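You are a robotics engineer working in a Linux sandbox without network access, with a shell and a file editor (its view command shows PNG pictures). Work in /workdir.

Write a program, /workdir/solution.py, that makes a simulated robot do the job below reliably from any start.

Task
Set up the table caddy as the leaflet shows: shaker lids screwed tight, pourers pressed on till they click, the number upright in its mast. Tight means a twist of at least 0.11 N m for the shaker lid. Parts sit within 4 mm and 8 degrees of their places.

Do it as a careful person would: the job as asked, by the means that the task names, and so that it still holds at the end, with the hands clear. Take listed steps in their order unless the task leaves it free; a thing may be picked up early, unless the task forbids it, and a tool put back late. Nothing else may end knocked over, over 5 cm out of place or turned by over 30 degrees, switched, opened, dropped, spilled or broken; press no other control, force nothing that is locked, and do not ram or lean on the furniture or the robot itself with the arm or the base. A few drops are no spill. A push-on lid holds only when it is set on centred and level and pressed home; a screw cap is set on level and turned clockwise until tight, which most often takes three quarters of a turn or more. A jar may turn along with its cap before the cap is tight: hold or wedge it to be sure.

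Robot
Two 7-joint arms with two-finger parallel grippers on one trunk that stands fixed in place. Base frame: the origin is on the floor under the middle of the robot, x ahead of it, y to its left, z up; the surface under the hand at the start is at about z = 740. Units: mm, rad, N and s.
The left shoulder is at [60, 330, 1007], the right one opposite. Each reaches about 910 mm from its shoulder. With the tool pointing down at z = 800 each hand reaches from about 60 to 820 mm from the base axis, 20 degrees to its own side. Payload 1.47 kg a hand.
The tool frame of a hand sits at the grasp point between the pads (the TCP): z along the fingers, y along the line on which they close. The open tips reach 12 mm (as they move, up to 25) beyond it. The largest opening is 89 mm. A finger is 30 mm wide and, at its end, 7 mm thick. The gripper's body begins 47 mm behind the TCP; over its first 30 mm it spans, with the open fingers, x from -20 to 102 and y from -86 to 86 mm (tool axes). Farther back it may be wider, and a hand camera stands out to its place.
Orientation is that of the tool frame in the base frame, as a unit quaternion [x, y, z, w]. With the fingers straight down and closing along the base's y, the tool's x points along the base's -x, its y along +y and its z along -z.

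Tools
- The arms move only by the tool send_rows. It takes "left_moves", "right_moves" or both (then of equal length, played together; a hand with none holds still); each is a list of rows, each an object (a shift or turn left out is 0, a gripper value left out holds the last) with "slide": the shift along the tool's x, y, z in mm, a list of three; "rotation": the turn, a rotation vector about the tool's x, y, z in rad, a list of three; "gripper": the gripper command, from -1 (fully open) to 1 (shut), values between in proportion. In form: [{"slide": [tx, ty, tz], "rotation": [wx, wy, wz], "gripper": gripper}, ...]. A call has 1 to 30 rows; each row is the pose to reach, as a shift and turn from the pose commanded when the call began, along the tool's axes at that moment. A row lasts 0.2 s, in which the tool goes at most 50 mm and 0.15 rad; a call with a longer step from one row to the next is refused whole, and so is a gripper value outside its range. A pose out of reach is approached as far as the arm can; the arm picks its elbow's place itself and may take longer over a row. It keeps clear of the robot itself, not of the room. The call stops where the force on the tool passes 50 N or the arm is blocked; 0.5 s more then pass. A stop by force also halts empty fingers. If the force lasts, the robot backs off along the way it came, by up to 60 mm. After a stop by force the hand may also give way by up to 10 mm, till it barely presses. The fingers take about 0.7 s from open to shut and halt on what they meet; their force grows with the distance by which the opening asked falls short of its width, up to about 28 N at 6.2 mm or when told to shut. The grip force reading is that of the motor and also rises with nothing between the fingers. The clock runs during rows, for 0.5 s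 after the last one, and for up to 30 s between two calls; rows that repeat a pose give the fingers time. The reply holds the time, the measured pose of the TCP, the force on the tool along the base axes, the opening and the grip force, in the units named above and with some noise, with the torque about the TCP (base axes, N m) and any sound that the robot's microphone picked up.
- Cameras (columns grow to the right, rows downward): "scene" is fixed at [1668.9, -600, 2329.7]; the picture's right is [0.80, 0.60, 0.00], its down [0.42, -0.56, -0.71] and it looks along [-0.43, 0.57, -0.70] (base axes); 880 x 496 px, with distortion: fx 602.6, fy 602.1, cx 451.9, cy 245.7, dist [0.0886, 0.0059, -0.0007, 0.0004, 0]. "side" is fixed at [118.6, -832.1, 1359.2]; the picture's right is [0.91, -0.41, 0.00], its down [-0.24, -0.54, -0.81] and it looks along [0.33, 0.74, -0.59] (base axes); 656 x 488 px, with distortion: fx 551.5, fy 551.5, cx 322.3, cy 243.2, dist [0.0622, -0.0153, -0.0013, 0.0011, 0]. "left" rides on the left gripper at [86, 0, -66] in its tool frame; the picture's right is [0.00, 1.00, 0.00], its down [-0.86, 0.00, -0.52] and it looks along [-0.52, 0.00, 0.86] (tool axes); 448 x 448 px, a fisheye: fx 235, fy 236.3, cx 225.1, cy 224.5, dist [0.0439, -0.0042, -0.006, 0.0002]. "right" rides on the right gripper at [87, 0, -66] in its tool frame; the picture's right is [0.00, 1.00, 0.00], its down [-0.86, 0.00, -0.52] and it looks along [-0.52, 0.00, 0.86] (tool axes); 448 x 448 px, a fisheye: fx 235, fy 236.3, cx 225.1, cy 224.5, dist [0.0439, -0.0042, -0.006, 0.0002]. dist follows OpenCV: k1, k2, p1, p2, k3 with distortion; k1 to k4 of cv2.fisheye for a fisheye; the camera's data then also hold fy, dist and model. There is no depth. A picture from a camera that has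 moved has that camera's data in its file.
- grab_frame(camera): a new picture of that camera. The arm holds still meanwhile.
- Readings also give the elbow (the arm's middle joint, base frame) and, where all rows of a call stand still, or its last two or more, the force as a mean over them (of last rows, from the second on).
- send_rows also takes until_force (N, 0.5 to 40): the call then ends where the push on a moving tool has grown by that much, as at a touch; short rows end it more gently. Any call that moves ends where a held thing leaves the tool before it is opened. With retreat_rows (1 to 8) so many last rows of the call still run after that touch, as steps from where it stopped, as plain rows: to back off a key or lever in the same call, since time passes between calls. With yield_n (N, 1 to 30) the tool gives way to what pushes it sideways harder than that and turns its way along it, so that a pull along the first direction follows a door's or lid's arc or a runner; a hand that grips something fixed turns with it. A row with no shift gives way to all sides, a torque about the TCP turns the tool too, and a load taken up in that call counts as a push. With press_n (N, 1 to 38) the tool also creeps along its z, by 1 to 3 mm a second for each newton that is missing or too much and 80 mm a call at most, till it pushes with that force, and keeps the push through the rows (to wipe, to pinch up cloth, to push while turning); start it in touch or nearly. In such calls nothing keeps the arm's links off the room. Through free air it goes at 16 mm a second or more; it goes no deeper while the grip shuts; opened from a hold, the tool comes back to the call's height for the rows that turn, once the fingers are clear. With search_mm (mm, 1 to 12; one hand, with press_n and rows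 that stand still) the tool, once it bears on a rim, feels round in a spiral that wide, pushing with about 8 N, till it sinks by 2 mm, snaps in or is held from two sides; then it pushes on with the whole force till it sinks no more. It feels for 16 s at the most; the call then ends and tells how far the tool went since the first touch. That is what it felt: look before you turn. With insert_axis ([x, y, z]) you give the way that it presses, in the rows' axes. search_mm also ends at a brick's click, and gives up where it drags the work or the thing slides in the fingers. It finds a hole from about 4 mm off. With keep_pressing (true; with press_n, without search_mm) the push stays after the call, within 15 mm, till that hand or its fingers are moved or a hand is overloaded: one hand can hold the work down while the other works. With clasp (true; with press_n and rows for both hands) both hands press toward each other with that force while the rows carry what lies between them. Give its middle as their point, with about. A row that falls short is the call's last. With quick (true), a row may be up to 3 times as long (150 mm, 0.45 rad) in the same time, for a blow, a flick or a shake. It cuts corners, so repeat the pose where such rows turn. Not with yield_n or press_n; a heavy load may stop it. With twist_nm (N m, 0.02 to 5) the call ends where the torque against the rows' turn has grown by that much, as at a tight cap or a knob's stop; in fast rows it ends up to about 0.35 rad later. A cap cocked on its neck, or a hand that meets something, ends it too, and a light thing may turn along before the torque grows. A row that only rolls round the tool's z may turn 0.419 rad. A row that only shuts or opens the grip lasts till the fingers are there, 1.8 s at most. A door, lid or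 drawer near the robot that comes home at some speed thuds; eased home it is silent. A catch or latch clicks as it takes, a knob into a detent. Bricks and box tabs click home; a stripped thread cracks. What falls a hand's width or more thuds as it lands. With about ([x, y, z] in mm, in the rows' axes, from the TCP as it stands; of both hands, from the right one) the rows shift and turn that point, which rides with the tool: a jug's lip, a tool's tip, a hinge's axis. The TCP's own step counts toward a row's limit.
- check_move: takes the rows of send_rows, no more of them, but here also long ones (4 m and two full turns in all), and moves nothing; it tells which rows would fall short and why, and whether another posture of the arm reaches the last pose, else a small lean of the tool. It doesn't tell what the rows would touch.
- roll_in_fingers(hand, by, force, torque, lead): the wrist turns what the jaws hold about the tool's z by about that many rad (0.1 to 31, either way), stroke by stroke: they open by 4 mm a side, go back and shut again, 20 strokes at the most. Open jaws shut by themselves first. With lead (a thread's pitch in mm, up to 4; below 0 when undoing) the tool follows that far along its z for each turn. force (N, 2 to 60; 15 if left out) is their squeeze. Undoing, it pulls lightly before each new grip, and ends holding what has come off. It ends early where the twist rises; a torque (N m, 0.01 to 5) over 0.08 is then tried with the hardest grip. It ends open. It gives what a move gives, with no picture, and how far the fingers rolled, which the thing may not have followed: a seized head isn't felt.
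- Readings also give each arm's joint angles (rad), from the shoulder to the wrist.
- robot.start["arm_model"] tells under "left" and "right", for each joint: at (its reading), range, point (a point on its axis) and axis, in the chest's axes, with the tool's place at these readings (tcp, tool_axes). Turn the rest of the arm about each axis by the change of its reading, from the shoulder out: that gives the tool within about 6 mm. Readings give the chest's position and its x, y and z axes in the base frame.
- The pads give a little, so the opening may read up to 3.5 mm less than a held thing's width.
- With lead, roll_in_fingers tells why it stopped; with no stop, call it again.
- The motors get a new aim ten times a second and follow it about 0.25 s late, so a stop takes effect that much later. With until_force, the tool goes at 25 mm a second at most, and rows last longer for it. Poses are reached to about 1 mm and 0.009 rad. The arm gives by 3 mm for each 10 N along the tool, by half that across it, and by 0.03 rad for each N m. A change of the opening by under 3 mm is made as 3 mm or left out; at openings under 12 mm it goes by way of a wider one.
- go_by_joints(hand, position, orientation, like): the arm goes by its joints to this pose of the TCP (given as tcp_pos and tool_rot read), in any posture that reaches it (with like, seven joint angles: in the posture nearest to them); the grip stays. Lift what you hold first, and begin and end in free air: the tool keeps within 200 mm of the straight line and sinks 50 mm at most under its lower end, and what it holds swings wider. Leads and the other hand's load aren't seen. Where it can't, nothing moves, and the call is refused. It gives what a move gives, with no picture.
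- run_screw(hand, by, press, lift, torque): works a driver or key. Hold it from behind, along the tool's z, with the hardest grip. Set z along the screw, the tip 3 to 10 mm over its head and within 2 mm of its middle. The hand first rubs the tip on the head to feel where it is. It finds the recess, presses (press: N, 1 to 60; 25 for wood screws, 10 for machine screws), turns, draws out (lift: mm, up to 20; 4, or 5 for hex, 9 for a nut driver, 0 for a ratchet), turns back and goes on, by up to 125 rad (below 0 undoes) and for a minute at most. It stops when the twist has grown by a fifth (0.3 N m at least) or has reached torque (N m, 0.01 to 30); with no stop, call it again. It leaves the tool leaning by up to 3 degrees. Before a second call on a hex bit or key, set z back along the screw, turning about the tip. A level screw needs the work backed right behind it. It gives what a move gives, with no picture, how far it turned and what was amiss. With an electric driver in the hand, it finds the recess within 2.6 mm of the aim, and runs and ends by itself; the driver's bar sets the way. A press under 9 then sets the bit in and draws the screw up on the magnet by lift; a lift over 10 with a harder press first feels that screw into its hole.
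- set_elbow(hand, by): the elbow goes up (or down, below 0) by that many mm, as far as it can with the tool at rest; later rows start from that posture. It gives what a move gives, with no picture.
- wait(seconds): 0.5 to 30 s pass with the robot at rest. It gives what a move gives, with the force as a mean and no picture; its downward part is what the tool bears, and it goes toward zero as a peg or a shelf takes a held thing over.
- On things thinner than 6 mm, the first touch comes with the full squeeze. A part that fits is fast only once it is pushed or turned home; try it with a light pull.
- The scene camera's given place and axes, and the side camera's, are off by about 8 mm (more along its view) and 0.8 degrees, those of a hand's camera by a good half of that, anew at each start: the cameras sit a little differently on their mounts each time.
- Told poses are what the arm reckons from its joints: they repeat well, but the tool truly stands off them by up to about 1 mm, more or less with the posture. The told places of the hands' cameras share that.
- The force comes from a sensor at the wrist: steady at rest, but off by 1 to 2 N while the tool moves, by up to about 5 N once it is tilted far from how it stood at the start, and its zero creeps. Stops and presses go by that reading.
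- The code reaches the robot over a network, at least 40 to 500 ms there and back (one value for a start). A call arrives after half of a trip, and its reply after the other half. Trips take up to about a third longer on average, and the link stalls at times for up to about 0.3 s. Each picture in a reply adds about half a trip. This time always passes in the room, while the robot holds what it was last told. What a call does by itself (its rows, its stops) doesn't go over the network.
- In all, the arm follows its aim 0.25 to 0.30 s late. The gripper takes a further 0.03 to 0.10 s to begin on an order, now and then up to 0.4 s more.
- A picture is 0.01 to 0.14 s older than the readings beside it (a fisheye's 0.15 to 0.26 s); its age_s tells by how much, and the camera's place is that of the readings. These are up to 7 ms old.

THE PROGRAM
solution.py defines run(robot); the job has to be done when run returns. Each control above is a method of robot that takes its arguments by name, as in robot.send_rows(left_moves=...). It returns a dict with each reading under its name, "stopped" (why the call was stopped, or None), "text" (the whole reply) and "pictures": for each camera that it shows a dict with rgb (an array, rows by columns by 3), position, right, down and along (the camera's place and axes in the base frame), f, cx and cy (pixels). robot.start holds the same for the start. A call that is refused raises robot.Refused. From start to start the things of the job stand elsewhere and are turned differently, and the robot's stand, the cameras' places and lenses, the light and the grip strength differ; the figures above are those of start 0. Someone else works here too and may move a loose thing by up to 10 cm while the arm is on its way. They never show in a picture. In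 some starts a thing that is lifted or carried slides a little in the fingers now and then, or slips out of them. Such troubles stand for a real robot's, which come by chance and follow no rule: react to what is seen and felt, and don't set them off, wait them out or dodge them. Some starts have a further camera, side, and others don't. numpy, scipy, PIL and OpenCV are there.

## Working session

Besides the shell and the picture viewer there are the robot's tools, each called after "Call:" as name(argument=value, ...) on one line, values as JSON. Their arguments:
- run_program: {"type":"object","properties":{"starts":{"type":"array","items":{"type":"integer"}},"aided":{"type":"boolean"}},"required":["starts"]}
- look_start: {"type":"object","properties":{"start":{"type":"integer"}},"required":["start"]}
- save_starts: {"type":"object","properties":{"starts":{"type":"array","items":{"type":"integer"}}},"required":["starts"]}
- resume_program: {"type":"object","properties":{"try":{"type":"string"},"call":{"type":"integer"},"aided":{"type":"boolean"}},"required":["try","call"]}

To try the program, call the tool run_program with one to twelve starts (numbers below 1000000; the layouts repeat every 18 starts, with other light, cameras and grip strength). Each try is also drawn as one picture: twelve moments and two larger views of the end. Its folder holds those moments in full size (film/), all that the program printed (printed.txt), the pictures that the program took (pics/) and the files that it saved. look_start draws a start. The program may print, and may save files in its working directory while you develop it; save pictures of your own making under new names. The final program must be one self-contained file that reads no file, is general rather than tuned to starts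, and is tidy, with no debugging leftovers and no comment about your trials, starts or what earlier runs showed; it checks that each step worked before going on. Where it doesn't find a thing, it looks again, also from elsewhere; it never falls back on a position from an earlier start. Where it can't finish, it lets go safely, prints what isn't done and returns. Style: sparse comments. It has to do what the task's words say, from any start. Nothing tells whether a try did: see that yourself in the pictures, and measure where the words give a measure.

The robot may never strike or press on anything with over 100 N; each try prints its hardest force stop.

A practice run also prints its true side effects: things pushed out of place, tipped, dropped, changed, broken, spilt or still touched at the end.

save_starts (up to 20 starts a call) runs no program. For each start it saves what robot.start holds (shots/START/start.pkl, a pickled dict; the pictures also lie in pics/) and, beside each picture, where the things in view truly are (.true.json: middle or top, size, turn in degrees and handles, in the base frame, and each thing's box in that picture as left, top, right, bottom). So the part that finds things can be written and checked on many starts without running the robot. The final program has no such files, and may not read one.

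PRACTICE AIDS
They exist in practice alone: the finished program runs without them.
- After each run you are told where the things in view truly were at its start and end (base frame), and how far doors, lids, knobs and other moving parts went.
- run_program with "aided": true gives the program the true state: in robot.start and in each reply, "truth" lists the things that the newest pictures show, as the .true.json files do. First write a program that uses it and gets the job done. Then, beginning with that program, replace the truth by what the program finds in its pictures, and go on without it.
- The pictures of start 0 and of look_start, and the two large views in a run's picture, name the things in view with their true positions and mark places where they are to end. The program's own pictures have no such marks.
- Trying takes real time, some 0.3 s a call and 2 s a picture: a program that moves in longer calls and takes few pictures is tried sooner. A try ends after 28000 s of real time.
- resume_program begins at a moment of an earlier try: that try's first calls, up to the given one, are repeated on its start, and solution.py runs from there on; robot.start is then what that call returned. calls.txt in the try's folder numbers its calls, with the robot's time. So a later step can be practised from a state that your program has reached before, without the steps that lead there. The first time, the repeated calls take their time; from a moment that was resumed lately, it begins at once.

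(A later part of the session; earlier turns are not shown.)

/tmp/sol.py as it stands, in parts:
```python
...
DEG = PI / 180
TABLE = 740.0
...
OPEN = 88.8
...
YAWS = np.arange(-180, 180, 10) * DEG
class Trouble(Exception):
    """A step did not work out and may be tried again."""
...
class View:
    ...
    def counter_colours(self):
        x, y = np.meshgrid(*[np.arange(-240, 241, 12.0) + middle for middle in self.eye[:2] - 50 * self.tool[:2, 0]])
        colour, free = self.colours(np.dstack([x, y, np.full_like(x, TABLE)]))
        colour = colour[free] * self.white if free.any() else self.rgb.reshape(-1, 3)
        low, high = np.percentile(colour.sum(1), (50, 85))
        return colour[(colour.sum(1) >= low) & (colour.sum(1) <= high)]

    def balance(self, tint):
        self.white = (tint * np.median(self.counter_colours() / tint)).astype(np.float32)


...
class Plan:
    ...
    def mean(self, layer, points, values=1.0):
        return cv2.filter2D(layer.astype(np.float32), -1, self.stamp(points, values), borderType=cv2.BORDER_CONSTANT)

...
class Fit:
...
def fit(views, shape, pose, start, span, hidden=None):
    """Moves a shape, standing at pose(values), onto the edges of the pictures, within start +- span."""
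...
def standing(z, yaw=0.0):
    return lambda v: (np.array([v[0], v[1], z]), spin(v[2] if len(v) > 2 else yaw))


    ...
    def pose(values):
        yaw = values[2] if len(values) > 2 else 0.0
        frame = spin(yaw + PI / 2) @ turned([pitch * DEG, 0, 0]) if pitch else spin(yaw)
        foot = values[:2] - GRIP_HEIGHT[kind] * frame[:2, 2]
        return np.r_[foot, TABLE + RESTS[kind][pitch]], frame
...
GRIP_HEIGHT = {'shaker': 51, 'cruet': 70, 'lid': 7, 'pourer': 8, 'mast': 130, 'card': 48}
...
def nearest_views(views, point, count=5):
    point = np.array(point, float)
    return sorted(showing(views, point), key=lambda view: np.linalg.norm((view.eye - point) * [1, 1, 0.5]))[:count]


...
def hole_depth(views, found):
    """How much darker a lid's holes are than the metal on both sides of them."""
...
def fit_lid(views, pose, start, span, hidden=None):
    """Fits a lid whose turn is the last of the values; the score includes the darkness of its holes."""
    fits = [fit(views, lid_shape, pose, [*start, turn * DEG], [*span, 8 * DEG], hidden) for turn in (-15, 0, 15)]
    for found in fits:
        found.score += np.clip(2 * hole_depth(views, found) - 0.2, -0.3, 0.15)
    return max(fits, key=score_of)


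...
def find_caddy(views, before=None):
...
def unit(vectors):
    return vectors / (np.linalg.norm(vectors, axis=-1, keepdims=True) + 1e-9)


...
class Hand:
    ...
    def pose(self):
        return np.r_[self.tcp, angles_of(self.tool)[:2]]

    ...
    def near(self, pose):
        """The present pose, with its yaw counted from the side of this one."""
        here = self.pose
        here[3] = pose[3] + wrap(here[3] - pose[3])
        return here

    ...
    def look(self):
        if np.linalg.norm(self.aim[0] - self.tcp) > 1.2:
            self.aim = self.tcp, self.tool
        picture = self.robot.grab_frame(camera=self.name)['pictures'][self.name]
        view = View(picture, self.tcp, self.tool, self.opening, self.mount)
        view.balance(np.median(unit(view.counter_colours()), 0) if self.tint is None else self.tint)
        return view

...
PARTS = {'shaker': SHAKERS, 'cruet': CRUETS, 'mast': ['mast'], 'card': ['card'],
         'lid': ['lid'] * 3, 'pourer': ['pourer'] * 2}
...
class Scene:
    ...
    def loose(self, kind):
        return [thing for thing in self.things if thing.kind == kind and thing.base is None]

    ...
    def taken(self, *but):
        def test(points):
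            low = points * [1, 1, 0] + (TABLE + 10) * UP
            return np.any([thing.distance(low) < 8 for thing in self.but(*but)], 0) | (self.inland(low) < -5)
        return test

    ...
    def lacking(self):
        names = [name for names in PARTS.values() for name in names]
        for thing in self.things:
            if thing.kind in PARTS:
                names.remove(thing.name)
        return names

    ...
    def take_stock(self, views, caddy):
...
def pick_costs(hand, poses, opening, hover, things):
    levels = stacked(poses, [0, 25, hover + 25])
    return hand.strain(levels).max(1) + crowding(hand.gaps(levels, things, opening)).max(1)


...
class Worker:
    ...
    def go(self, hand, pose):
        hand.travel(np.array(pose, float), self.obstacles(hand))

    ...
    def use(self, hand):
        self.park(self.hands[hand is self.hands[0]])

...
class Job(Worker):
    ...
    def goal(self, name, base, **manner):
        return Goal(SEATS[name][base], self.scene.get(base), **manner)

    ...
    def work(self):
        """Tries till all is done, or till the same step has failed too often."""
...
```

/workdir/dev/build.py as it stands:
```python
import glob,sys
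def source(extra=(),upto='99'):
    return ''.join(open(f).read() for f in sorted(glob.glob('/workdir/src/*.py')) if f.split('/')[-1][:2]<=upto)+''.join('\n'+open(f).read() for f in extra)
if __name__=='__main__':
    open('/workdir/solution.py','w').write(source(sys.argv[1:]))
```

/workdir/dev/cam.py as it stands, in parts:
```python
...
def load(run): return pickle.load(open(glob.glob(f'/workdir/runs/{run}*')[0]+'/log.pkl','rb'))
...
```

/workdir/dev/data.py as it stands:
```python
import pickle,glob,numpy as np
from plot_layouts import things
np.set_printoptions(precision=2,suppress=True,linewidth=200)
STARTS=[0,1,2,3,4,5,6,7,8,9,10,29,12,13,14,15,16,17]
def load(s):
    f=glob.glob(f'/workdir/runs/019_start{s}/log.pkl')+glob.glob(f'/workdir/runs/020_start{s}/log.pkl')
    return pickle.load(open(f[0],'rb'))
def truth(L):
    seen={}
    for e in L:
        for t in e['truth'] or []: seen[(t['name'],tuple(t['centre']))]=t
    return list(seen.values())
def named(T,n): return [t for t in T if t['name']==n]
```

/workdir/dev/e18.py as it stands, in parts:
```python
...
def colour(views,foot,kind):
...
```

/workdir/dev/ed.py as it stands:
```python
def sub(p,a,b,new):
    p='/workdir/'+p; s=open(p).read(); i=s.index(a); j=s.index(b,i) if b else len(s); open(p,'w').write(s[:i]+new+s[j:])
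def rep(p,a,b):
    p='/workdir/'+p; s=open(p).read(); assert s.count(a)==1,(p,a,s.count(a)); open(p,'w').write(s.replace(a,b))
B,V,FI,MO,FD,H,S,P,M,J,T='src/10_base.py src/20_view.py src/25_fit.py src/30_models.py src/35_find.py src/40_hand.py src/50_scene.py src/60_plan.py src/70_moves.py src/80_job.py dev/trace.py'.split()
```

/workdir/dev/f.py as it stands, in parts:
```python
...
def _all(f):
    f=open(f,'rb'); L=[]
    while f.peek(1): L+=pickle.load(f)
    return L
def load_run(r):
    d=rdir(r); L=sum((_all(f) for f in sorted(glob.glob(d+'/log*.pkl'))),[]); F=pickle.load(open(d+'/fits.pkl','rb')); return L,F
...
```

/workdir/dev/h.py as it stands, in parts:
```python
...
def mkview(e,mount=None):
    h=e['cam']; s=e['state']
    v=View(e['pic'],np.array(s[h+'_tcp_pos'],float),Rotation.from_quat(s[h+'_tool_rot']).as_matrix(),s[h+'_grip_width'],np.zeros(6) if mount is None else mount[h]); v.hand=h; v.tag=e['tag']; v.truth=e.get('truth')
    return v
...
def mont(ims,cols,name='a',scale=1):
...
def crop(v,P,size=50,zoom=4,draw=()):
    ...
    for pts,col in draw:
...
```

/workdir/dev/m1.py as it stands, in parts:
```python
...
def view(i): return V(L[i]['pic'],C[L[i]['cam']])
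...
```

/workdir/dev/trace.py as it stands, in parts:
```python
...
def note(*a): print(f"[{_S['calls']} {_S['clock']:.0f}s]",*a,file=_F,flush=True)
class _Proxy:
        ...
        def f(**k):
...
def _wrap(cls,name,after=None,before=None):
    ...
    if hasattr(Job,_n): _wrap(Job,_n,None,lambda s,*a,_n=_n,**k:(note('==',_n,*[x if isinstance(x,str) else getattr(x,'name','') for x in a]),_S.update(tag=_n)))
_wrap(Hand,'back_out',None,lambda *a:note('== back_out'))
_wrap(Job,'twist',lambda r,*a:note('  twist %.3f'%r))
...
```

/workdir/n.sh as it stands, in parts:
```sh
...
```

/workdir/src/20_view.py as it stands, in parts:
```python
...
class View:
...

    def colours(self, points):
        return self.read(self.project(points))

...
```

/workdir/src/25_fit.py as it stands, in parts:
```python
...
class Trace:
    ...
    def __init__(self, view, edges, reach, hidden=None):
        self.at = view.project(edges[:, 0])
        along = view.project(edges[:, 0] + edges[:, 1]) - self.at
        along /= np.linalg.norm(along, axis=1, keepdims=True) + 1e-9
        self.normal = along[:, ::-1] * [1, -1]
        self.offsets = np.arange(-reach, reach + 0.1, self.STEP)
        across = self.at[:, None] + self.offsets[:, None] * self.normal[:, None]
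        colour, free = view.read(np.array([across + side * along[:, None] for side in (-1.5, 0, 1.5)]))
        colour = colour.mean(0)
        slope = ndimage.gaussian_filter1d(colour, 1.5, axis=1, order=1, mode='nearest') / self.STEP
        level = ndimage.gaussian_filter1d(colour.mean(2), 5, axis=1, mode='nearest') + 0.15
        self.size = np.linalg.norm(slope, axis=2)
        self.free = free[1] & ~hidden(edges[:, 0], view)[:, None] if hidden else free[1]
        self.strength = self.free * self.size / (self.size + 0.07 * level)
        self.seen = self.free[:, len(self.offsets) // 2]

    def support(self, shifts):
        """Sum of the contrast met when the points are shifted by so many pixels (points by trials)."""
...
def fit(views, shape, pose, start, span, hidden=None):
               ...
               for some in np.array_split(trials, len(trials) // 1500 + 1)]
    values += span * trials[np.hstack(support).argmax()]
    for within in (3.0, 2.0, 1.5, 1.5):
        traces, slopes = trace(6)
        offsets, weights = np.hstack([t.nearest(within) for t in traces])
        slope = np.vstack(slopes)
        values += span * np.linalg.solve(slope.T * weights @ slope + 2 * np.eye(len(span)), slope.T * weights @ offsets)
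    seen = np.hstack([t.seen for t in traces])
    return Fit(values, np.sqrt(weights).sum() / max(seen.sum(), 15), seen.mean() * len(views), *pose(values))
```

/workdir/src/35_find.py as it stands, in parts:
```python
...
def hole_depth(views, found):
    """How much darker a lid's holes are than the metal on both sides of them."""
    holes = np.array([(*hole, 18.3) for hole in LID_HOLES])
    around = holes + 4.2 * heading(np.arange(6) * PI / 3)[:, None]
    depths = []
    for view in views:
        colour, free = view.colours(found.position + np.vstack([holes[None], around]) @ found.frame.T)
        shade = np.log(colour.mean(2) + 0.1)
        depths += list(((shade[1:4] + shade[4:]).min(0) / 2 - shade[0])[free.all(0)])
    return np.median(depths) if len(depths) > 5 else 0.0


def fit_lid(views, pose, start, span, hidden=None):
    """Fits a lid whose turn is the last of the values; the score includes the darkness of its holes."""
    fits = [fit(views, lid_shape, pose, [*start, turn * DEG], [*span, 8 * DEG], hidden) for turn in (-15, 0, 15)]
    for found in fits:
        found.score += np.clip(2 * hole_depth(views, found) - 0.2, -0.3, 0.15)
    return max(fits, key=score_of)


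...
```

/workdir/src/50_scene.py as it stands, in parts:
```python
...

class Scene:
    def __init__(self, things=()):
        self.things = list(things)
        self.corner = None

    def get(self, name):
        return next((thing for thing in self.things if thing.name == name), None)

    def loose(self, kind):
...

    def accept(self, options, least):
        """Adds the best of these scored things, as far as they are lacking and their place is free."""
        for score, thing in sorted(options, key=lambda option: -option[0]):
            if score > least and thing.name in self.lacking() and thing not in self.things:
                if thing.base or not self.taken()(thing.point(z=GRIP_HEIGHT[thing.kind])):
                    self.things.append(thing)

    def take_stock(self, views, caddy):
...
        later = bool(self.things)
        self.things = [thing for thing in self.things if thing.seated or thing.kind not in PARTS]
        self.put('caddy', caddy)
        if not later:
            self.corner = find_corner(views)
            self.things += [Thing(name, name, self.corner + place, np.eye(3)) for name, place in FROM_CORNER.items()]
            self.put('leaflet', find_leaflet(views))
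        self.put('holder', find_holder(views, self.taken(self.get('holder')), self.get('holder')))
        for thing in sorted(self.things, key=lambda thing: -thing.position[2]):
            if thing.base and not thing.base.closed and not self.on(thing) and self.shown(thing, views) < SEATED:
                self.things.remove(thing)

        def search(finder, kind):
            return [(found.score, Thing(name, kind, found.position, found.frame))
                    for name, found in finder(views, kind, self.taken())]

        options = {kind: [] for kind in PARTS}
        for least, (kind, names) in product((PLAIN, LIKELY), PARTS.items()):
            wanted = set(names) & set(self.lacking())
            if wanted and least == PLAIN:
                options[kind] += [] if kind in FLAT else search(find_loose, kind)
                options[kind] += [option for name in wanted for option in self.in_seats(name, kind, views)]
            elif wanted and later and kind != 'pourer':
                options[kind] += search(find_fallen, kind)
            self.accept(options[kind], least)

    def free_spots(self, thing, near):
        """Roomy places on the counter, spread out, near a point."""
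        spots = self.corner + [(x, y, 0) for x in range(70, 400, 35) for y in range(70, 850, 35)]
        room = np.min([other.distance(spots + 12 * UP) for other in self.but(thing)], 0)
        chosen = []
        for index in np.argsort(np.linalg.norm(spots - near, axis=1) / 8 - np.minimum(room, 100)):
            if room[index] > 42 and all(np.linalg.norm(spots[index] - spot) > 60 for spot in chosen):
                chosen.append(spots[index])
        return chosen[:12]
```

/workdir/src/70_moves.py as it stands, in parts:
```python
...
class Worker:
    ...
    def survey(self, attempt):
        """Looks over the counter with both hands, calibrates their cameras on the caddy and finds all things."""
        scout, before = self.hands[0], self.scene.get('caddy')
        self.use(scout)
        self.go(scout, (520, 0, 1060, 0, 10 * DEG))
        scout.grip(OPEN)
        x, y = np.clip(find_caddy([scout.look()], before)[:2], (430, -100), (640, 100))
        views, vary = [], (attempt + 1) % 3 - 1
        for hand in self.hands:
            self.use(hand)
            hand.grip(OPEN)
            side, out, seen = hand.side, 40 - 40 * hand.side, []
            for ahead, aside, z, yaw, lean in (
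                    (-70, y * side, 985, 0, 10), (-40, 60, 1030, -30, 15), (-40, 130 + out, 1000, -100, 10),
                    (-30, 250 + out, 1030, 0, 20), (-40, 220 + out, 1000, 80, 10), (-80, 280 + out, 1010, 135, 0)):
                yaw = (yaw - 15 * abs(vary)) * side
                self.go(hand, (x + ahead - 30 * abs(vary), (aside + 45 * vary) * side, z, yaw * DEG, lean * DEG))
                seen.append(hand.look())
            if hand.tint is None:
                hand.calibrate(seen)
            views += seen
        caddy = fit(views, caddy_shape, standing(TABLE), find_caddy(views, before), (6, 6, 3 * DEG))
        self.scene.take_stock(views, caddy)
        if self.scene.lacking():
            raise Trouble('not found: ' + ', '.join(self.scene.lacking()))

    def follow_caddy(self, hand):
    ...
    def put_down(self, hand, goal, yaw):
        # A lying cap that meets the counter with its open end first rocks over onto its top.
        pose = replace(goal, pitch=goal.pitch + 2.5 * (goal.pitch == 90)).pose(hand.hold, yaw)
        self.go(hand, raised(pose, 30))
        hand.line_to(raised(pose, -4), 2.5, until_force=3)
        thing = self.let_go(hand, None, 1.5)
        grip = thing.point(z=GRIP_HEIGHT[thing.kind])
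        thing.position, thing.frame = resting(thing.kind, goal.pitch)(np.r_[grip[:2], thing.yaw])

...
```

View /workdir/v/a.png

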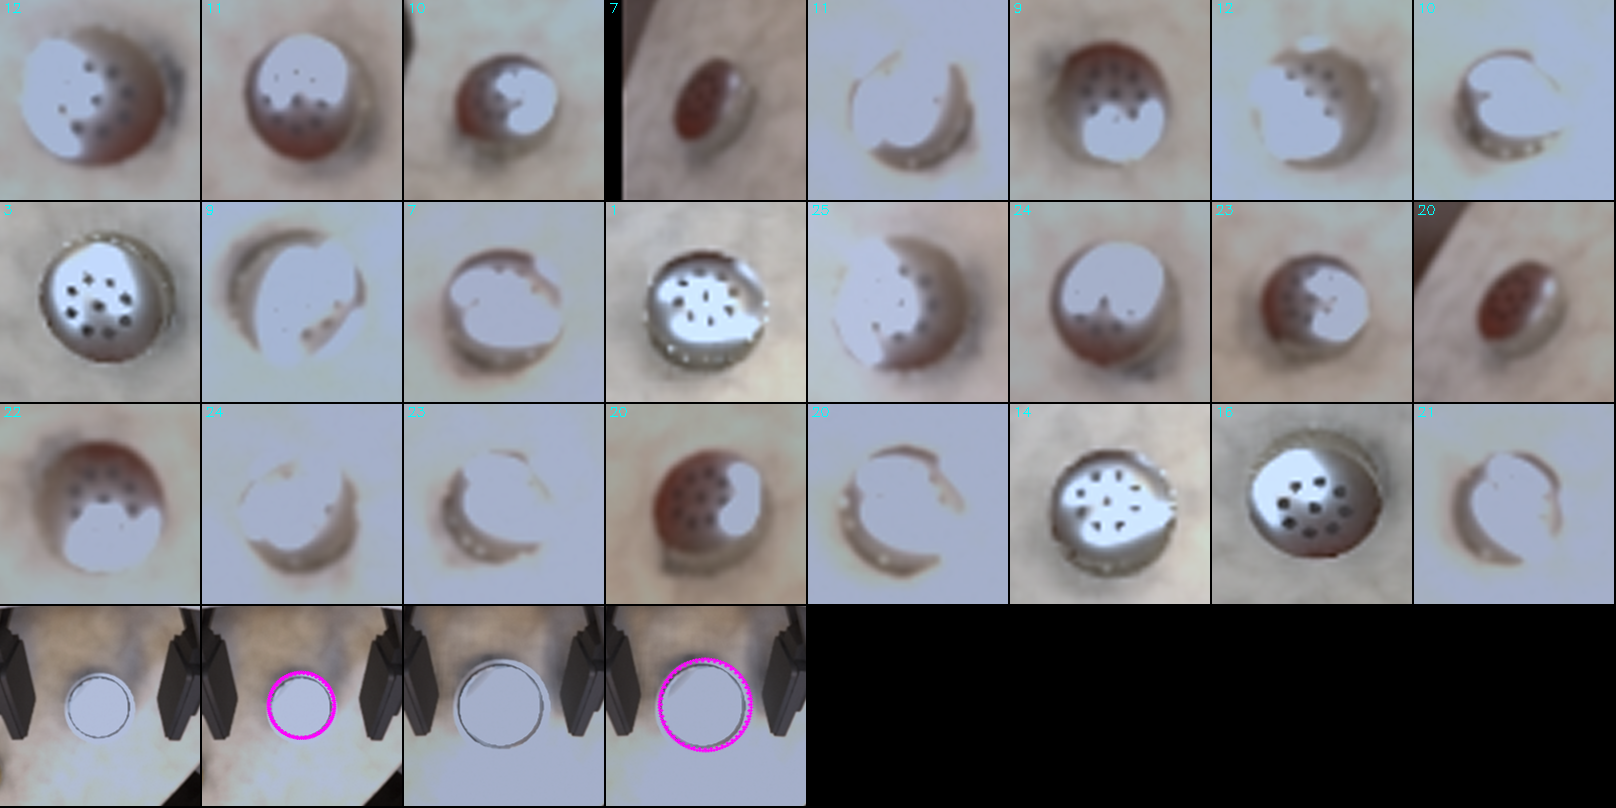

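```bash
cd /workdir/dev && cat > /tmp/a.py <<'E'
from f import *
import os
out=[];D={}
for d in sorted(glob.glob('/workdir/runs/04[0-47-9]_*')+glob.glob('/workdir/runs/03[689]_*')):
    r=os.path.basename(d)
    try: L=sum((f_ for f_ in [__import__('f')._all(d+'/log0.pkl')]),[])
    except Exception as e: continue
    if len(L)<14: continue
    mount={c:[e['mount'] for e in L if e['cam']==c][-1] for c in ('left','right')}
    if not all(np.abs(m).max()>0 for m in mount.values()): continue
    D[r]=(L[:13],mount)
    for c in ('left','right'):
        b=[(e['pic']['rgb'][:350].min(2)>=250).mean() for e in L[1:13] if e['cam']==c]
        w=np.mean([e['white'] for e in L[1:13] if e['cam']==c],0)
        out.append((round(float(np.mean(b)),3),r,c,w.round()))
out.sort(key=lambda o:-o[0]); print(len(out))
for o in out[:10]: print(o)
out.sort(key=lambda o:o[3].sum()); print(out[:3])
pickle.dump(D,open('/workdir/dev/surveys.pkl','wb'))
L=D['049_start201'][0]; mont([L[i]['pic']['rgb'] for i in (1,3,7,8,9,10,11,12)],4,scale=.8)
print(np.percentile(L[9]['pic']['rgb'][:350].reshape(-1,3),[50,70,80,90,100],axis=0))
E
PYTHONPATH=.:$PYTHONPATH python3 /tmp/a.py
```

```text
110
(0.1, '049_start201', 'right', array([254., 237., 206.], dtype=float32))
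(0.047, '048_start195', 'left', array([242., 220., 195.], dtype=float32))
(0.016, '049_start200', 'left', array([249., 223., 184.], dtype=float32))
(0.011, '038_start122', 'right', array([216., 186., 160.], dtype=float32))
(0.002, '044_start165', 'left', array([222., 197., 167.], dtype=float32))
(0.002, '044_start165', 'right', array([214., 175., 141.], dtype=float32))
(0.002, '044_start174', 'right', array([199., 170., 140.], dtype=float32))
(0.002, '044_start178', 'right', array([217., 185., 152.], dtype=float32))
(0.001, '038_start120', 'right', array([191., 161., 134.], dtype=float32))
(0.001, '038_start121', 'right', array([169., 143., 117.], dtype=float32))
[(0.0, '043_start166', 'right', array([133., 111.,  88.], dtype=float32)), (0.0, '043_start171', 'right', array([143., 119.,  94.], dtype=float32)), (0.0, '038_start112', 'right', array([147., 123.,  96.], dtype=float32))]
[[208. 166. 138.]
 [254. 225. 191.]
 [255. 254. 229.]
 [255. 255. 252.]
 [255. 255. 255.]]
```

View /workdir/v/a.png

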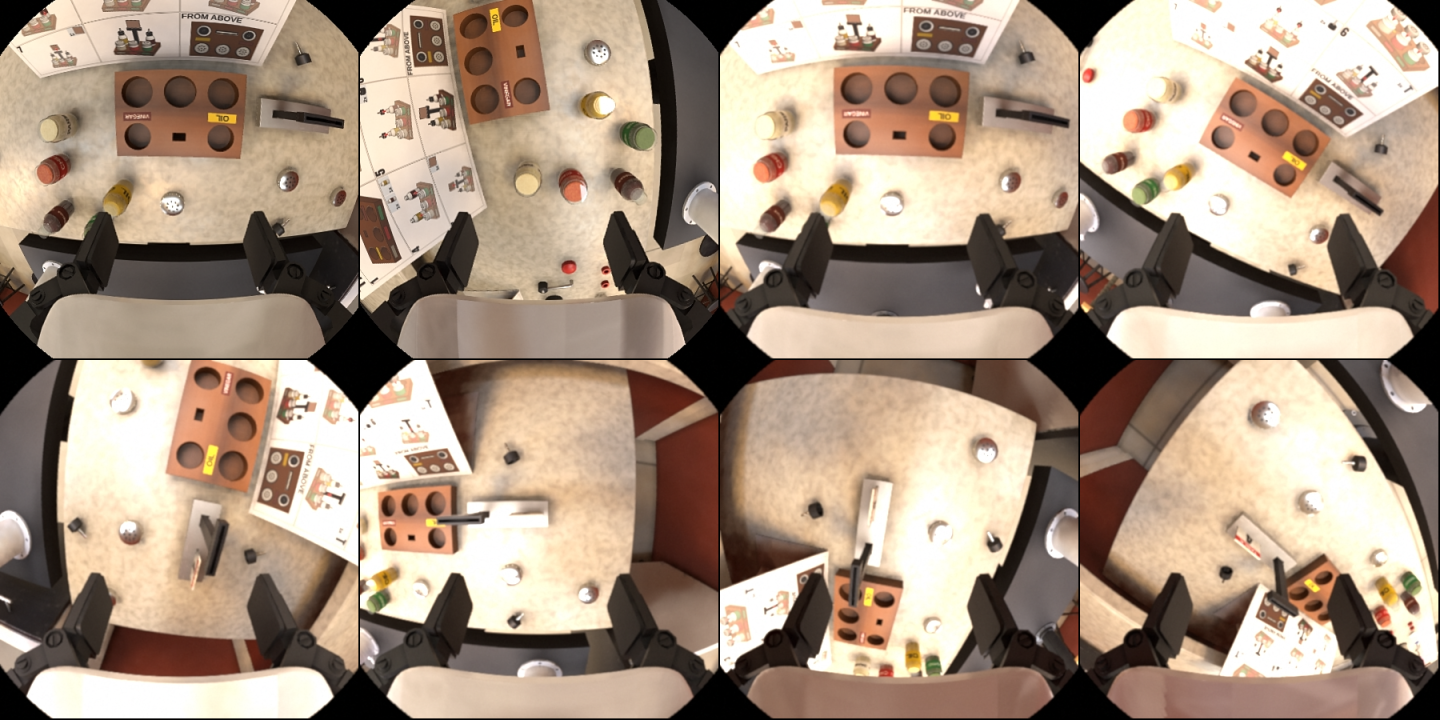

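```bash
cd /workdir/dev && cat > lids.py <<'E'
from h import *
import json
from multiprocessing import Pool
D=pickle.load(open('/workdir/dev/surveys.pkl','rb'))
def views_of(r,gain=1):
    L,mount=D[r]; vs=[]
    for e in L[1:13]:
        if gain!=1:
            g=gain/np.mean([x['white'][1] for x in L[1:13] if x['cam']==e['cam']]); im=e['pic']['rgb'].astype(np.float32); im=im*(1+.6*(im.min(2,keepdims=True)>240))
            e=dict(e,pic=dict(e['pic'],rgb=np.clip(cv2.GaussianBlur(im**2.2,(0,0),.7)**(1/2.2)*g,0,255).astype(np.uint8)))
        vs.append(mkview(e,mount))
    for h in ('left','right'):
        g=[v for v in vs if v.hand==h]; tint=np.median(unit(np.vstack([v.counter_colours() for v in g])),0)
        for v in g: v.balance(tint)
    return vs
def stock(vs):
    sc=Scene(); got={}
    acc=Scene.accept
    def spy(s,o,l):
        for x,t in o: got.setdefault(t.kind,{})[id(t)]=(x,t)
        acc(s,o,l)
    Scene.accept=spy
    sc.take_stock(vs,fit(vs,caddy_shape,standing(TABLE),find_caddy(vs),(6,6,3*DEG))); Scene.accept=acc
    return sc,got
def job(a):
    r,gain=a; cv2.setNumThreads(1)
    sc,got=stock(views_of(r,gain)); return r,gain,sc.lacking(),[(t.name,t.position,t.pitch) for t in sc.things],{k:[(x,t.name,t.position,t in sc.things) for x,t in v.values()] for k,v in got.items()}
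if __name__=='__main__':
    name,gain,step=sys.argv[1],float(sys.argv[2]),int(sys.argv[3]); rs=sorted(D)[::step]+(['049_start201'] if gain==1 else [])
    with Pool(int(__import__('os').cpu_count())) as p: R=p.map(job,[(r,gain) for r in dict.fromkeys(rs)],1)
    pickle.dump(R,open(f'/tmp/{name}.pkl','wb'))
    for r,g,lack,things,got in R:
        s=''
        for k,v in got.items():
            ok=[x for x in v if x[3]]; bad=[x[0] for x in v if not x[3] and x[1] and all(np.linalg.norm((x[2]-p)[:2])>35 for n,p,_ in things if n not in('caddy','holder'))]
            s+=' %s %.2f/%.2f'%(k[:3],min([x[0] for x in ok],default=0),max(bad,default=0))
        print(r[4:],s,lack or '')
E
nproc; export OMP_NUM_THREADS=1; time python3 lids.py a0 240 5
```

```text
2
start112  sha 0.46/0.26 cru 0.49/0.19 mas 0.56/0.16 car 0.39/0.00 lid 0.60/0.24 pou 0.70/0.25 ['lid']
start126  sha 0.50/0.24 cru 0.51/0.23 mas 0.55/0.16 car 0.47/0.00 lid 0.51/0.25 pou 0.59/0.24 ['lid']
start143  sha 0.52/0.31 cru 0.44/0.21 mas 0.51/0.23 car 0.52/0.00 lid 0.62/0.32 pou 0.60/0.24 ['lid', 'lid']
start164  sha 0.35/0.22 cru 0.38/0.16 mas 0.00/0.28 car 0.35/0.00 lid 0.00/0.18 pou 0.38/0.23 ['mast', 'lid', 'lid', 'lid']
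start171  sha 0.43/0.22 cru 0.50/0.31 mas 0.57/0.19 car 0.53/0.00 lid 0.65/0.19 pou 0.67/0.24 ['oil']
start164  sha 0.48/0.29 cru 0.39/0.19 mas 0.47/0.18 car 0.53/0.00 lid 0.49/0.19 pou 0.61/0.30 ['lid']
start178  sha 0.46/0.24 cru 0.37/0.21 mas 0.61/0.20 car 0.58/0.00 lid 0.37/0.20 pou 0.67/0.24 
start184  sha 0.43/0.25 cru 0.49/0.23 mas 0.62/0.16 car 0.42/0.00 lid 0.43/0.20 pou 0.58/0.24 
start189  sha 0.51/0.27 cru 0.37/0.18 mas 0.54/0.21 car 0.46/0.00 lid 0.51/0.19 pou 0.66/0.27 
start194  sha 0.51/0.25 cru 0.50/0.23 mas 0.52/0.20 car 0.00/0.32 lid 0.39/0.23 pou 0.64/0.25 ['card', 'lid', 'lid']
start198  sha 0.48/0.26 cru 0.50/0.20 mas 0.59/0.14 car 0.47/0.00 lid 0.55/0.24 pou 0.57/0.15 ['lid']
real	2m20.951s
user	4m11.528s
sys	0m3.741s
```

```bash
cd /workdir/dev && cp -r ../src ../src_v9 && cat > /tmp/e.py <<'E'
from ed import *
rep(V,"    def colours(self, points):","""    def glare(self, colour):
        return (colour * self.white).mean(-1) > 242

    def colours(self, points):""")
rep(FI,"        self.seen = self.free[:, len(self.offsets) // 2]\n","""        self.seen = self.free[:, len(self.offsets) // 2]
        self.washed_out = self.seen & view.glare(colour[:, np.abs(self.offsets) <= 1]).all(1)
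""")
rep(FI,"""    return Fit(values, np.sqrt(weights).sum() / max(seen.sum(), 15), seen.mean() * len(views), *pose(values))""",
"""    telling = seen.sum() - 0.75 * sum(t.washed_out.sum() for t in traces)
    return Fit(values, np.sqrt(weights).sum() / max(telling, 15), seen.mean() * len(views), *pose(values))""")
sub(FD,"        depths += list(((shade","\n\n\ndef fit_lid","""        depths += list(((shade[1:4] + shade[4:]).min(0) / 2 - shade[0])[free.all(0) & ~view.glare(colour[0])])
    return np.median(depths) if len(depths) > 3 else 0.07""")
E
PYTHONPATH=.:$PYTHONPATH python3 /tmp/e.py; python3 - <<'E'
import pickle
D=pickle.load(open('surveys.pkl','rb')); D.pop('043_start164'); pickle.dump(D,open('surveys.pkl','wb'))
E
export OMP_NUM_THREADS=1; cat > /tmp/b.py <<'E'
from lids import *
from f import load_run
L,F=load_run('049_start201'); m=D['049_start201'][1]
for k in range(4): D['x%d'%k]=(L[13*k:13*k+13],m)
with Pool(2) as p:
  for r,g,lack,things,got in p.map(job,[('x%d'%k,1) for k in range(4)]): print(lack,[(round(float(x[0]),2),x[2][:2].round().tolist()) for x in sorted(got['lid'],key=lambda x:-x[0])[:5]])
E
PYTHONPATH=.:$PYTHONPATH python3 /tmp/b.py; python3 lids.py a1 240 5
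```

```text
[] [(0.68, [328.0, -34.0]), (0.51, [375.0, -269.0]), (0.48, [329.0, -438.0]), (0.19, [443.0, 434.0]), (0.1, [251.0, 138.0])]
[] [(0.69, [328.0, -33.0]), (0.54, [375.0, -269.0]), (0.35, [329.0, -439.0]), (0.17, [444.0, 434.0]), (0.13, [609.0, -280.0])]
[] [(0.65, [328.0, -33.0]), (0.63, [330.0, -440.0]), (0.56, [376.0, -270.0]), (0.21, [442.0, 432.0]), (0.13, [268.0, -273.0])]
[] [(0.67, [328.0, -34.0]), (0.6, [329.0, -439.0]), (0.57, [375.0, -270.0]), (0.21, [442.0, 432.0]), (0.1, [250.0, 138.0])]
start112  sha 0.46/0.26 cru 0.49/0.19 mas 0.56/0.16 car 0.45/0.00 lid 0.35/0.20 pou 0.70/0.25 
start126  sha 0.52/0.24 cru 0.51/0.23 mas 0.55/0.16 car 0.49/0.00 lid 0.57/0.21 pou 0.61/0.25 
start143  sha 0.53/0.31 cru 0.44/0.21 mas 0.51/0.23 car 0.53/0.00 lid 0.46/0.21 pou 0.62/0.25 
start166  sha 0.42/0.27 cru 0.45/0.21 mas 0.61/0.20 car 0.41/0.00 lid 0.65/0.30 pou 0.57/0.23 ['lid']
start172  sha 0.48/0.27 cru 0.47/0.20 mas 0.56/0.20 car 0.52/0.00 lid 0.57/0.20 pou 0.58/0.30 
start165  sha 0.49/0.36 cru 0.49/0.16 mas 0.59/0.23 car 0.51/0.00 lid 0.44/0.29 pou 0.70/0.25 ['lid']
start180  sha 0.51/0.25 cru 0.50/0.21 mas 0.57/0.15 car 0.52/0.00 lid 0.55/0.21 pou 0.57/0.23 
start185  sha 0.48/0.36 cru 0.49/0.23 mas 0.53/0.21 car 0.52/0.00 lid 0.54/0.22 pou 0.64/0.29 
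start190  sha 0.44/0.27 cru 0.43/0.22 mas 0.56/0.22 car 0.47/0.00 lid 0.56/0.19 pou 0.59/0.26 
start195  sha 0.45/0.22 cru 0.42/0.21 mas 0.48/0.18 car 0.48/0.00 lid 0.48/0.26 pou 0.53/0.13 ['lid']
start199  sha 0.51/0.29 cru 0.53/0.21 mas 0.63/0.19 car 0.54/0.00 lid 0.48/0.21 pou 0.69/0.30 
```

```bash
cd /workdir/dev && export OMP_NUM_THREADS=1; cat > /tmp/b.py <<'E'
from lids import *
ims=[]
for r in ('043_start166','044_start165','048_start195'):
    sc,_=stock(views_of(r)); vs=views_of(r,240); sc2,got=stock(vs)
    for t in sc.loose('lid'):
        if min(np.linalg.norm(t.position-u.position) for u in sc2.loose('lid'))<8: continue
        p=t.position[:2]; near=nearest_views(vs,(*p,755),4); f=fit_lid(near[:3],standing(TABLE),p,(4,4))
        print(r,p.round(),'score %.2f hole %.2f'%(f.score,hole_depth(near[:3],f)),[(round(float(hole_depth([v],f)),2),round(float(fit_lid([v],standing(TABLE),p,(2,2)).score),2)) for v in near],[round(float(x),2) for x,u in got['lid'].values() if np.linalg.norm(u.position-t.position)<10])
        ims+=[crop(v,np.array([*p,755.]),50,4,[]) for v in near]
mont(ims,4)
E
PYTHONPATH=.:$PYTHONPATH python3 /tmp/b.py
```

```text
043_start166 [ 300. -250.] score 0.64 hole 0.18 [(0.18, 0.69), (0.07, 0.44), (0.2, 0.63), (0.07, 0.4)] [0.3]
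044_start165 [ 330. -439.] score 0.35 hole 0.07 [(0.19, 0.5), (0.06, 0.31), (0.03, 0.24), (0.03, 0.22)] [0.29]
048_start195 [ 301. -307.] score 0.16 hole -0.04 [(0.07, 0.34), (0.07, 0.44), (-0.04, 0.44), (0.07, 0.36)] [0.26]
```

View /workdir/v/a.png

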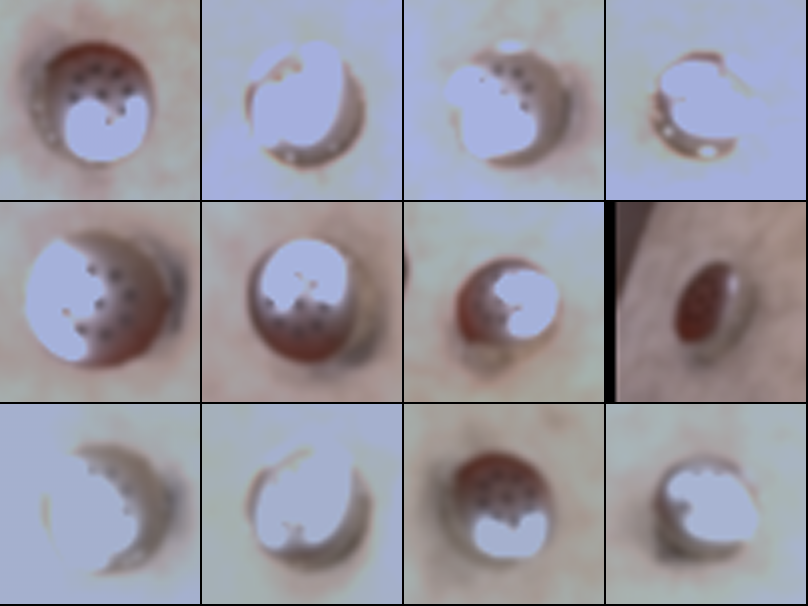

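```bash
cd /workdir/dev && cat > /tmp/e.py <<'E'
from ed import *
rep(M,"""        self.scene.take_stock(views, caddy)
        if self.scene.lacking():
            raise Trouble('not found: ' + ', '.join(self.scene.lacking()))
""",'''        doubtful = self.scene.take_stock(views, caddy)
        if doubtful:
            self.scene.take_stock(views + list(self.close_ups(doubtful)), caddy)
        if self.scene.lacking():
            raise Trouble('not found: ' + ', '.join(self.scene.lacking()))

    def close_ups(self, places):
        """Pictures of these places from nearby, from two sides with each hand that gets there easily."""
        for hand, place in product(self.hands[::-1], places):
            poses = np.array([(*place[:2], TABLE + 170, yaw, 15 * DEG) for yaw in YAWS])
            costs = pick_costs(hand, poses, OPEN, 0, self.scene.things)
            for index in np.argsort(costs)[:9:8]:
                if costs[index] < 3:
                    self.use(hand)
                    self.go(hand, poses[index])
                    yield hand.look()
''')
rep(S,'''"""Finds all things anew: first the plain ones, then the doubtful and, on a later look, the fallen."""''',
'''"""Finds all things anew: first the plain ones, then the doubtful and, on a later look, the fallen.
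        Returns the places that need a closer look."""''')
rep(S,"""            self.accept(options[kind], least)
""","""            self.accept(options[kind], least)
        guesses = ranked(option for kind in PARTS if set(PARTS[kind]) & set(self.lacking()) for option in options[kind])
        doubtful = [lid for lid in self.loose('lid') if lid.pitch] + [thing for thing in guesses if self.has_room(thing)]
        return spread_out([thing.point(z=GRIP_HEIGHT[thing.kind] / 2) for thing in doubtful])[:3]
""")
sub(S,"    def accept(self, options, least):","    def take_stock",'''    def has_room(self, thing):
        return thing not in self.things and (thing.base or not self.taken()(thing.point(z=GRIP_HEIGHT[thing.kind])))

    def accept(self, options, least):
        """Adds the best of these scored things, as far as they are lacking and their place is free."""
        for thing in ranked(option for option in options if option[0] > least):
            if thing.name in self.lacking() and self.has_room(thing):
                self.things.append(thing)

''')
sub(S,"        chosen = []\n        for index in np.argsort",None,'''        order = np.argsort(np.linalg.norm(spots - near, axis=1) / 8 - np.minimum(room, 100))
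        return spread_out(spots[order][room[order] > 42])[:12]
''')
rep(S,"class Scene:",'''def ranked(options):
    return [thing for _, thing in sorted(options, key=lambda option: -option[0])]


def spread_out(points):
    chosen = []
    for point in points:
        if all(np.linalg.norm(point - other) > 60 for other in chosen):
            chosen.append(point)
    return chosen


class Scene:''')
rep(M,"""        # A lying cap that meets the counter with its open end first rocks over onto its top.
        pose = replace(goal, pitch=goal.pitch + 2.5 * (goal.pitch == 90)).pose(hand.hold, yaw)""",
"""        # A pourer that meets the counter with its open end first rocks over onto its spout.
        dip = 2.5 * (goal.pitch == 90 and hand.held.kind == 'pourer')
        pose = replace(goal, pitch=goal.pitch + dip).pose(hand.hold, yaw)""")
rep(T,"_wrap(Hand,'back_out'","_wrap(Worker,'close_ups',None,lambda s,p:note('== close_ups',*p))\n_wrap(Hand,'back_out'")
E
PYTHONPATH=.:$PYTHONPATH python3 /tmp/e.py; cd ..; awk 'length>120{print FILENAME":"FNR}' src/*.py; cat > /tmp/x.py <<'E'
def _run(robot):
    global ATTEMPTS
    ATTEMPTS=3
    steps=Job.steps; Job.steps=lambda s:[x for x in steps(s) if 'lid tight on the herbs' in x[0]]
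    sink=Job.sink
    Job.sink=lambda s,h,p,f,by=3.,step=2.5: sink(s,h,p,f,by,step)+(5 if by==0 else 0)
    Job(robot).work()
E
python3 dev/build.py dev/trace.py /tmp/x.py; ./n.sh 049_start201 505 528 | grep -v look | sed 's/ j .*//' | cut -c1-130
```

```text
src/50_scene.py:206
--- /workdir/runs/049_start201
[505 837s] > r 9 {'until_force': 8} [333.8 -39.2 767.7] 130.0 47.9 F [-0.5, 0.0, -1.3] Tz -0.05 w 65.9
[506 837s] fit 269 lid v 76 (5, 5, 0, 0, 0, 0) score 0.27 seen 0.94 d [ 0.4 -1.8 0. ] 
[506 837s] fit 270 lid v 76 (2.5, 2.5, 2.5, 0, 0, 0.0) score 0.37 seen 1.00 d [-0.2 0.4 -5.4] 
[506 837s] fit 271 lid v 76 (2.5, 2.5, 2.5, 0, 0, 0.0) score 0.37 seen 1.00 d [-0.2 0.4 -5.4] 
[507 839s] > r 1 {'g': 1} [334.5 -38.7 768. ] 130.0 47.9 F [-0.3, 0.0, -1.2] Tz -0.03 w 46.4
[508 840s] > r 5 [334.8 -38.8 795.4] 130.0 47.9 F [-0.3, 0.0, -1.5] Tz -0.04 w 46.4
[508 840s] == put_down right 
[509 842s] > r 3 [334.7 -38.7 808.4] 130.0 48.0 F [-0.3, 0.0, -1.1] Tz -0.03 w 46.4
[510 844s] > r 0 {'off': 0.8} [315. -26.8 847.2] 133.3 19.0 F [-0.4, 0.1, -0.5] Tz -0.02 w 46.4
[511 845s] > r 0 {'off': 1.0} [295.3 -15.2 849. ] 136.9 -10.6 F [0.1, -0.3, -0.1] Tz 0.0 w 46.4
[512 847s] > r 0 {'off': 0.4} [275.2 -4.2 836.7] 140.1 -39.4 F [-0.1, 0.1, 0.4] Tz -0.01 w 46.4
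[513 849s] > r 9 {'until_force': 12} [275.1 -4.5 801.6] 140.0 -39.4 F [0.3, -0.1, 0.1] Tz -0.01 w 46.4
[514 852s] > r 16 {'until_force': 3} [275.1 -4.3 773. ] 140.1 -39.4 F [-0.4, 0.3, 0.5] Tz 0.0 w 46.4
[515 854s] > r 3 [275.1 -4.2 773. ] 140.0 -39.5 F [-0.6, -0.5, 3.3] Tz -0.02 w 46.4
[516 855s] > r 1 {'g': -0.36} [275. -4.6 771.7] 140.0 -39.5 F [-0.1, 0.1, 0.6] Tz 0.0 w 60.8
[517 856s] > r 6 [275. -4.6 817. ] 140.0 -39.5 F [-0.3, 0.1, 0.2] Tz 0.01 w 60.8
[517 856s] == restage lid 
[517 856s] TAKE lid right cost 1.6 yaw 140 lean 48 set 140
[518 859s] > r 1 {'g': np.float64(-0.48)} [275. -4.7 816.9] 140.0 -39.5 F [-0.3, 0.2, 0.3] Tz 0.01 w 65.5
[519 860s] > r 4 [275.1 -4.6 853.4] 140.0 -39.5 F [-0.1, 0.0, 0.4] Tz 0.0 w 65.5
[520 862s] > r 0 {'off': 0.4} [284.5 -12.6 853.4] 140.3 -10.6 F [0.2, -0.3, 0.0] Tz -0.01 w 65.5
[521 863s] > r 0 {'off': 0.4} [294.8 -20.7 854.6] 140.2 18.9 F [-0.4, -0.2, -0.5] Tz -0.03 w 65.5
[522 865s] > r 0 {'off': 0.6} [303.8 -28.3 854.6] 139.9 48.0 F [0.0, 0.0, -1.0] Tz -0.01 w 65.5
[523 868s] > r 10 {'until_force': 12} [304. -28.6 818.3] 139.8 48.0 F [-0.2, 0.1, -1.2] Tz 0.0 w 65.5
[524 868s] fit 272 lid v 77 (12, 12, 0, 0, 0, 12) score 0.05 seen 0.97 d [4.5 9.2 0. ] 
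[524 868s] fit 273 lid v 77 (2.5, 2.5, 2.5, 0, 0, 2.0) score 0.07 seen 1.00 d [ 3. 1.3 -2.8] 
[524 868s] fit 274 lid v 77 (2.5, 2.5, 2.5, 0, 0, 2.0) score 0.09 seen 0.95 d [ 2.2 11.1 2.6] 
[524 868s] TROUBLE Lost the lid is not where it was
[524 868s] == clear
[525 870s] > r 6 [303.9 -28.7 863.5] 139.8 48.0 F [-0.3, -0.1, -1.3] Tz -0.04 w 65.5
[526 871s] > r 3 [303.6 -29.2 874.1] 139.8 48.0 F [-0.4, 0.1, -1.1] Tz -0.03 w 65.5
[527 872s] > r 0 {'off': 0.4} [304.9 -88.6 901.1] 140.0 13.9 F [-0.4, 0.0, -0.1] Tz -0.02 w 65.5
[528 874s] > r 0 {'off': 0.5} [ 305.3 -142.3 921.9] 117.9 0.1 F [-0.2, 0.1, 0.0] Tz 0.0 w 65.5
```

Call:
resume_program(try="049_start201", call=526, aided=true)

```text
start 201: the program ran to its end; ended at 1125 s after 200 calls; force stops 0; side effects: none; picture: runs/050_start201/film.png
truly, at the start (base frame, mm): table caddy middle [498.0, -48.0, 756.0], turned 88.0 degrees; cheese shaker middle [489.0, 168.0, 777.0], turned 15.0 degrees; chili shaker middle [412.0, 196.0, 777.0], turned -75.0 degrees; herb shaker middle [283.0, 123.0, 777.0], turned 125.0 degrees; oil cruet middle [359.0, 62.0, 793.0], turned 22.0 degrees; vinegar cruet middle [310.0, 210.0, 793.0], turned 14.0 degrees; number mast middle [505.0, -220.0, 815.0], turned -90.0 degrees; table number card middle [505.0, -305.0, 776.0], turned -90.0 degrees; shaker lid middle [330.0, -439.0, 749.0], turned -76.0 degrees; shaker lid middle [376.0, -269.0, 749.0], turned 50.0 degrees; shaker lid middle [328.0, -33.0, 749.0], turned 146.0 degrees; pourer middle [269.0, -279.0, 755.0], turned -43.0 degrees; pourer middle [627.0, -269.0, 755.0], turned 25.0 degrees; number holder middle [505.0, -265.0, 751.0], turned -90.0 degrees; caddy leaflet middle [688.0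, 18.0, 873.0], turned -91.0 degrees
truly, at the end (base frame, mm): 
Trouble: the pictures of the caddy do not agree
Trouble: the pictures of the caddy do not agree
Trouble: the pictures of the caddy do not agree
Not done: lid tight on the herbs; final check
```

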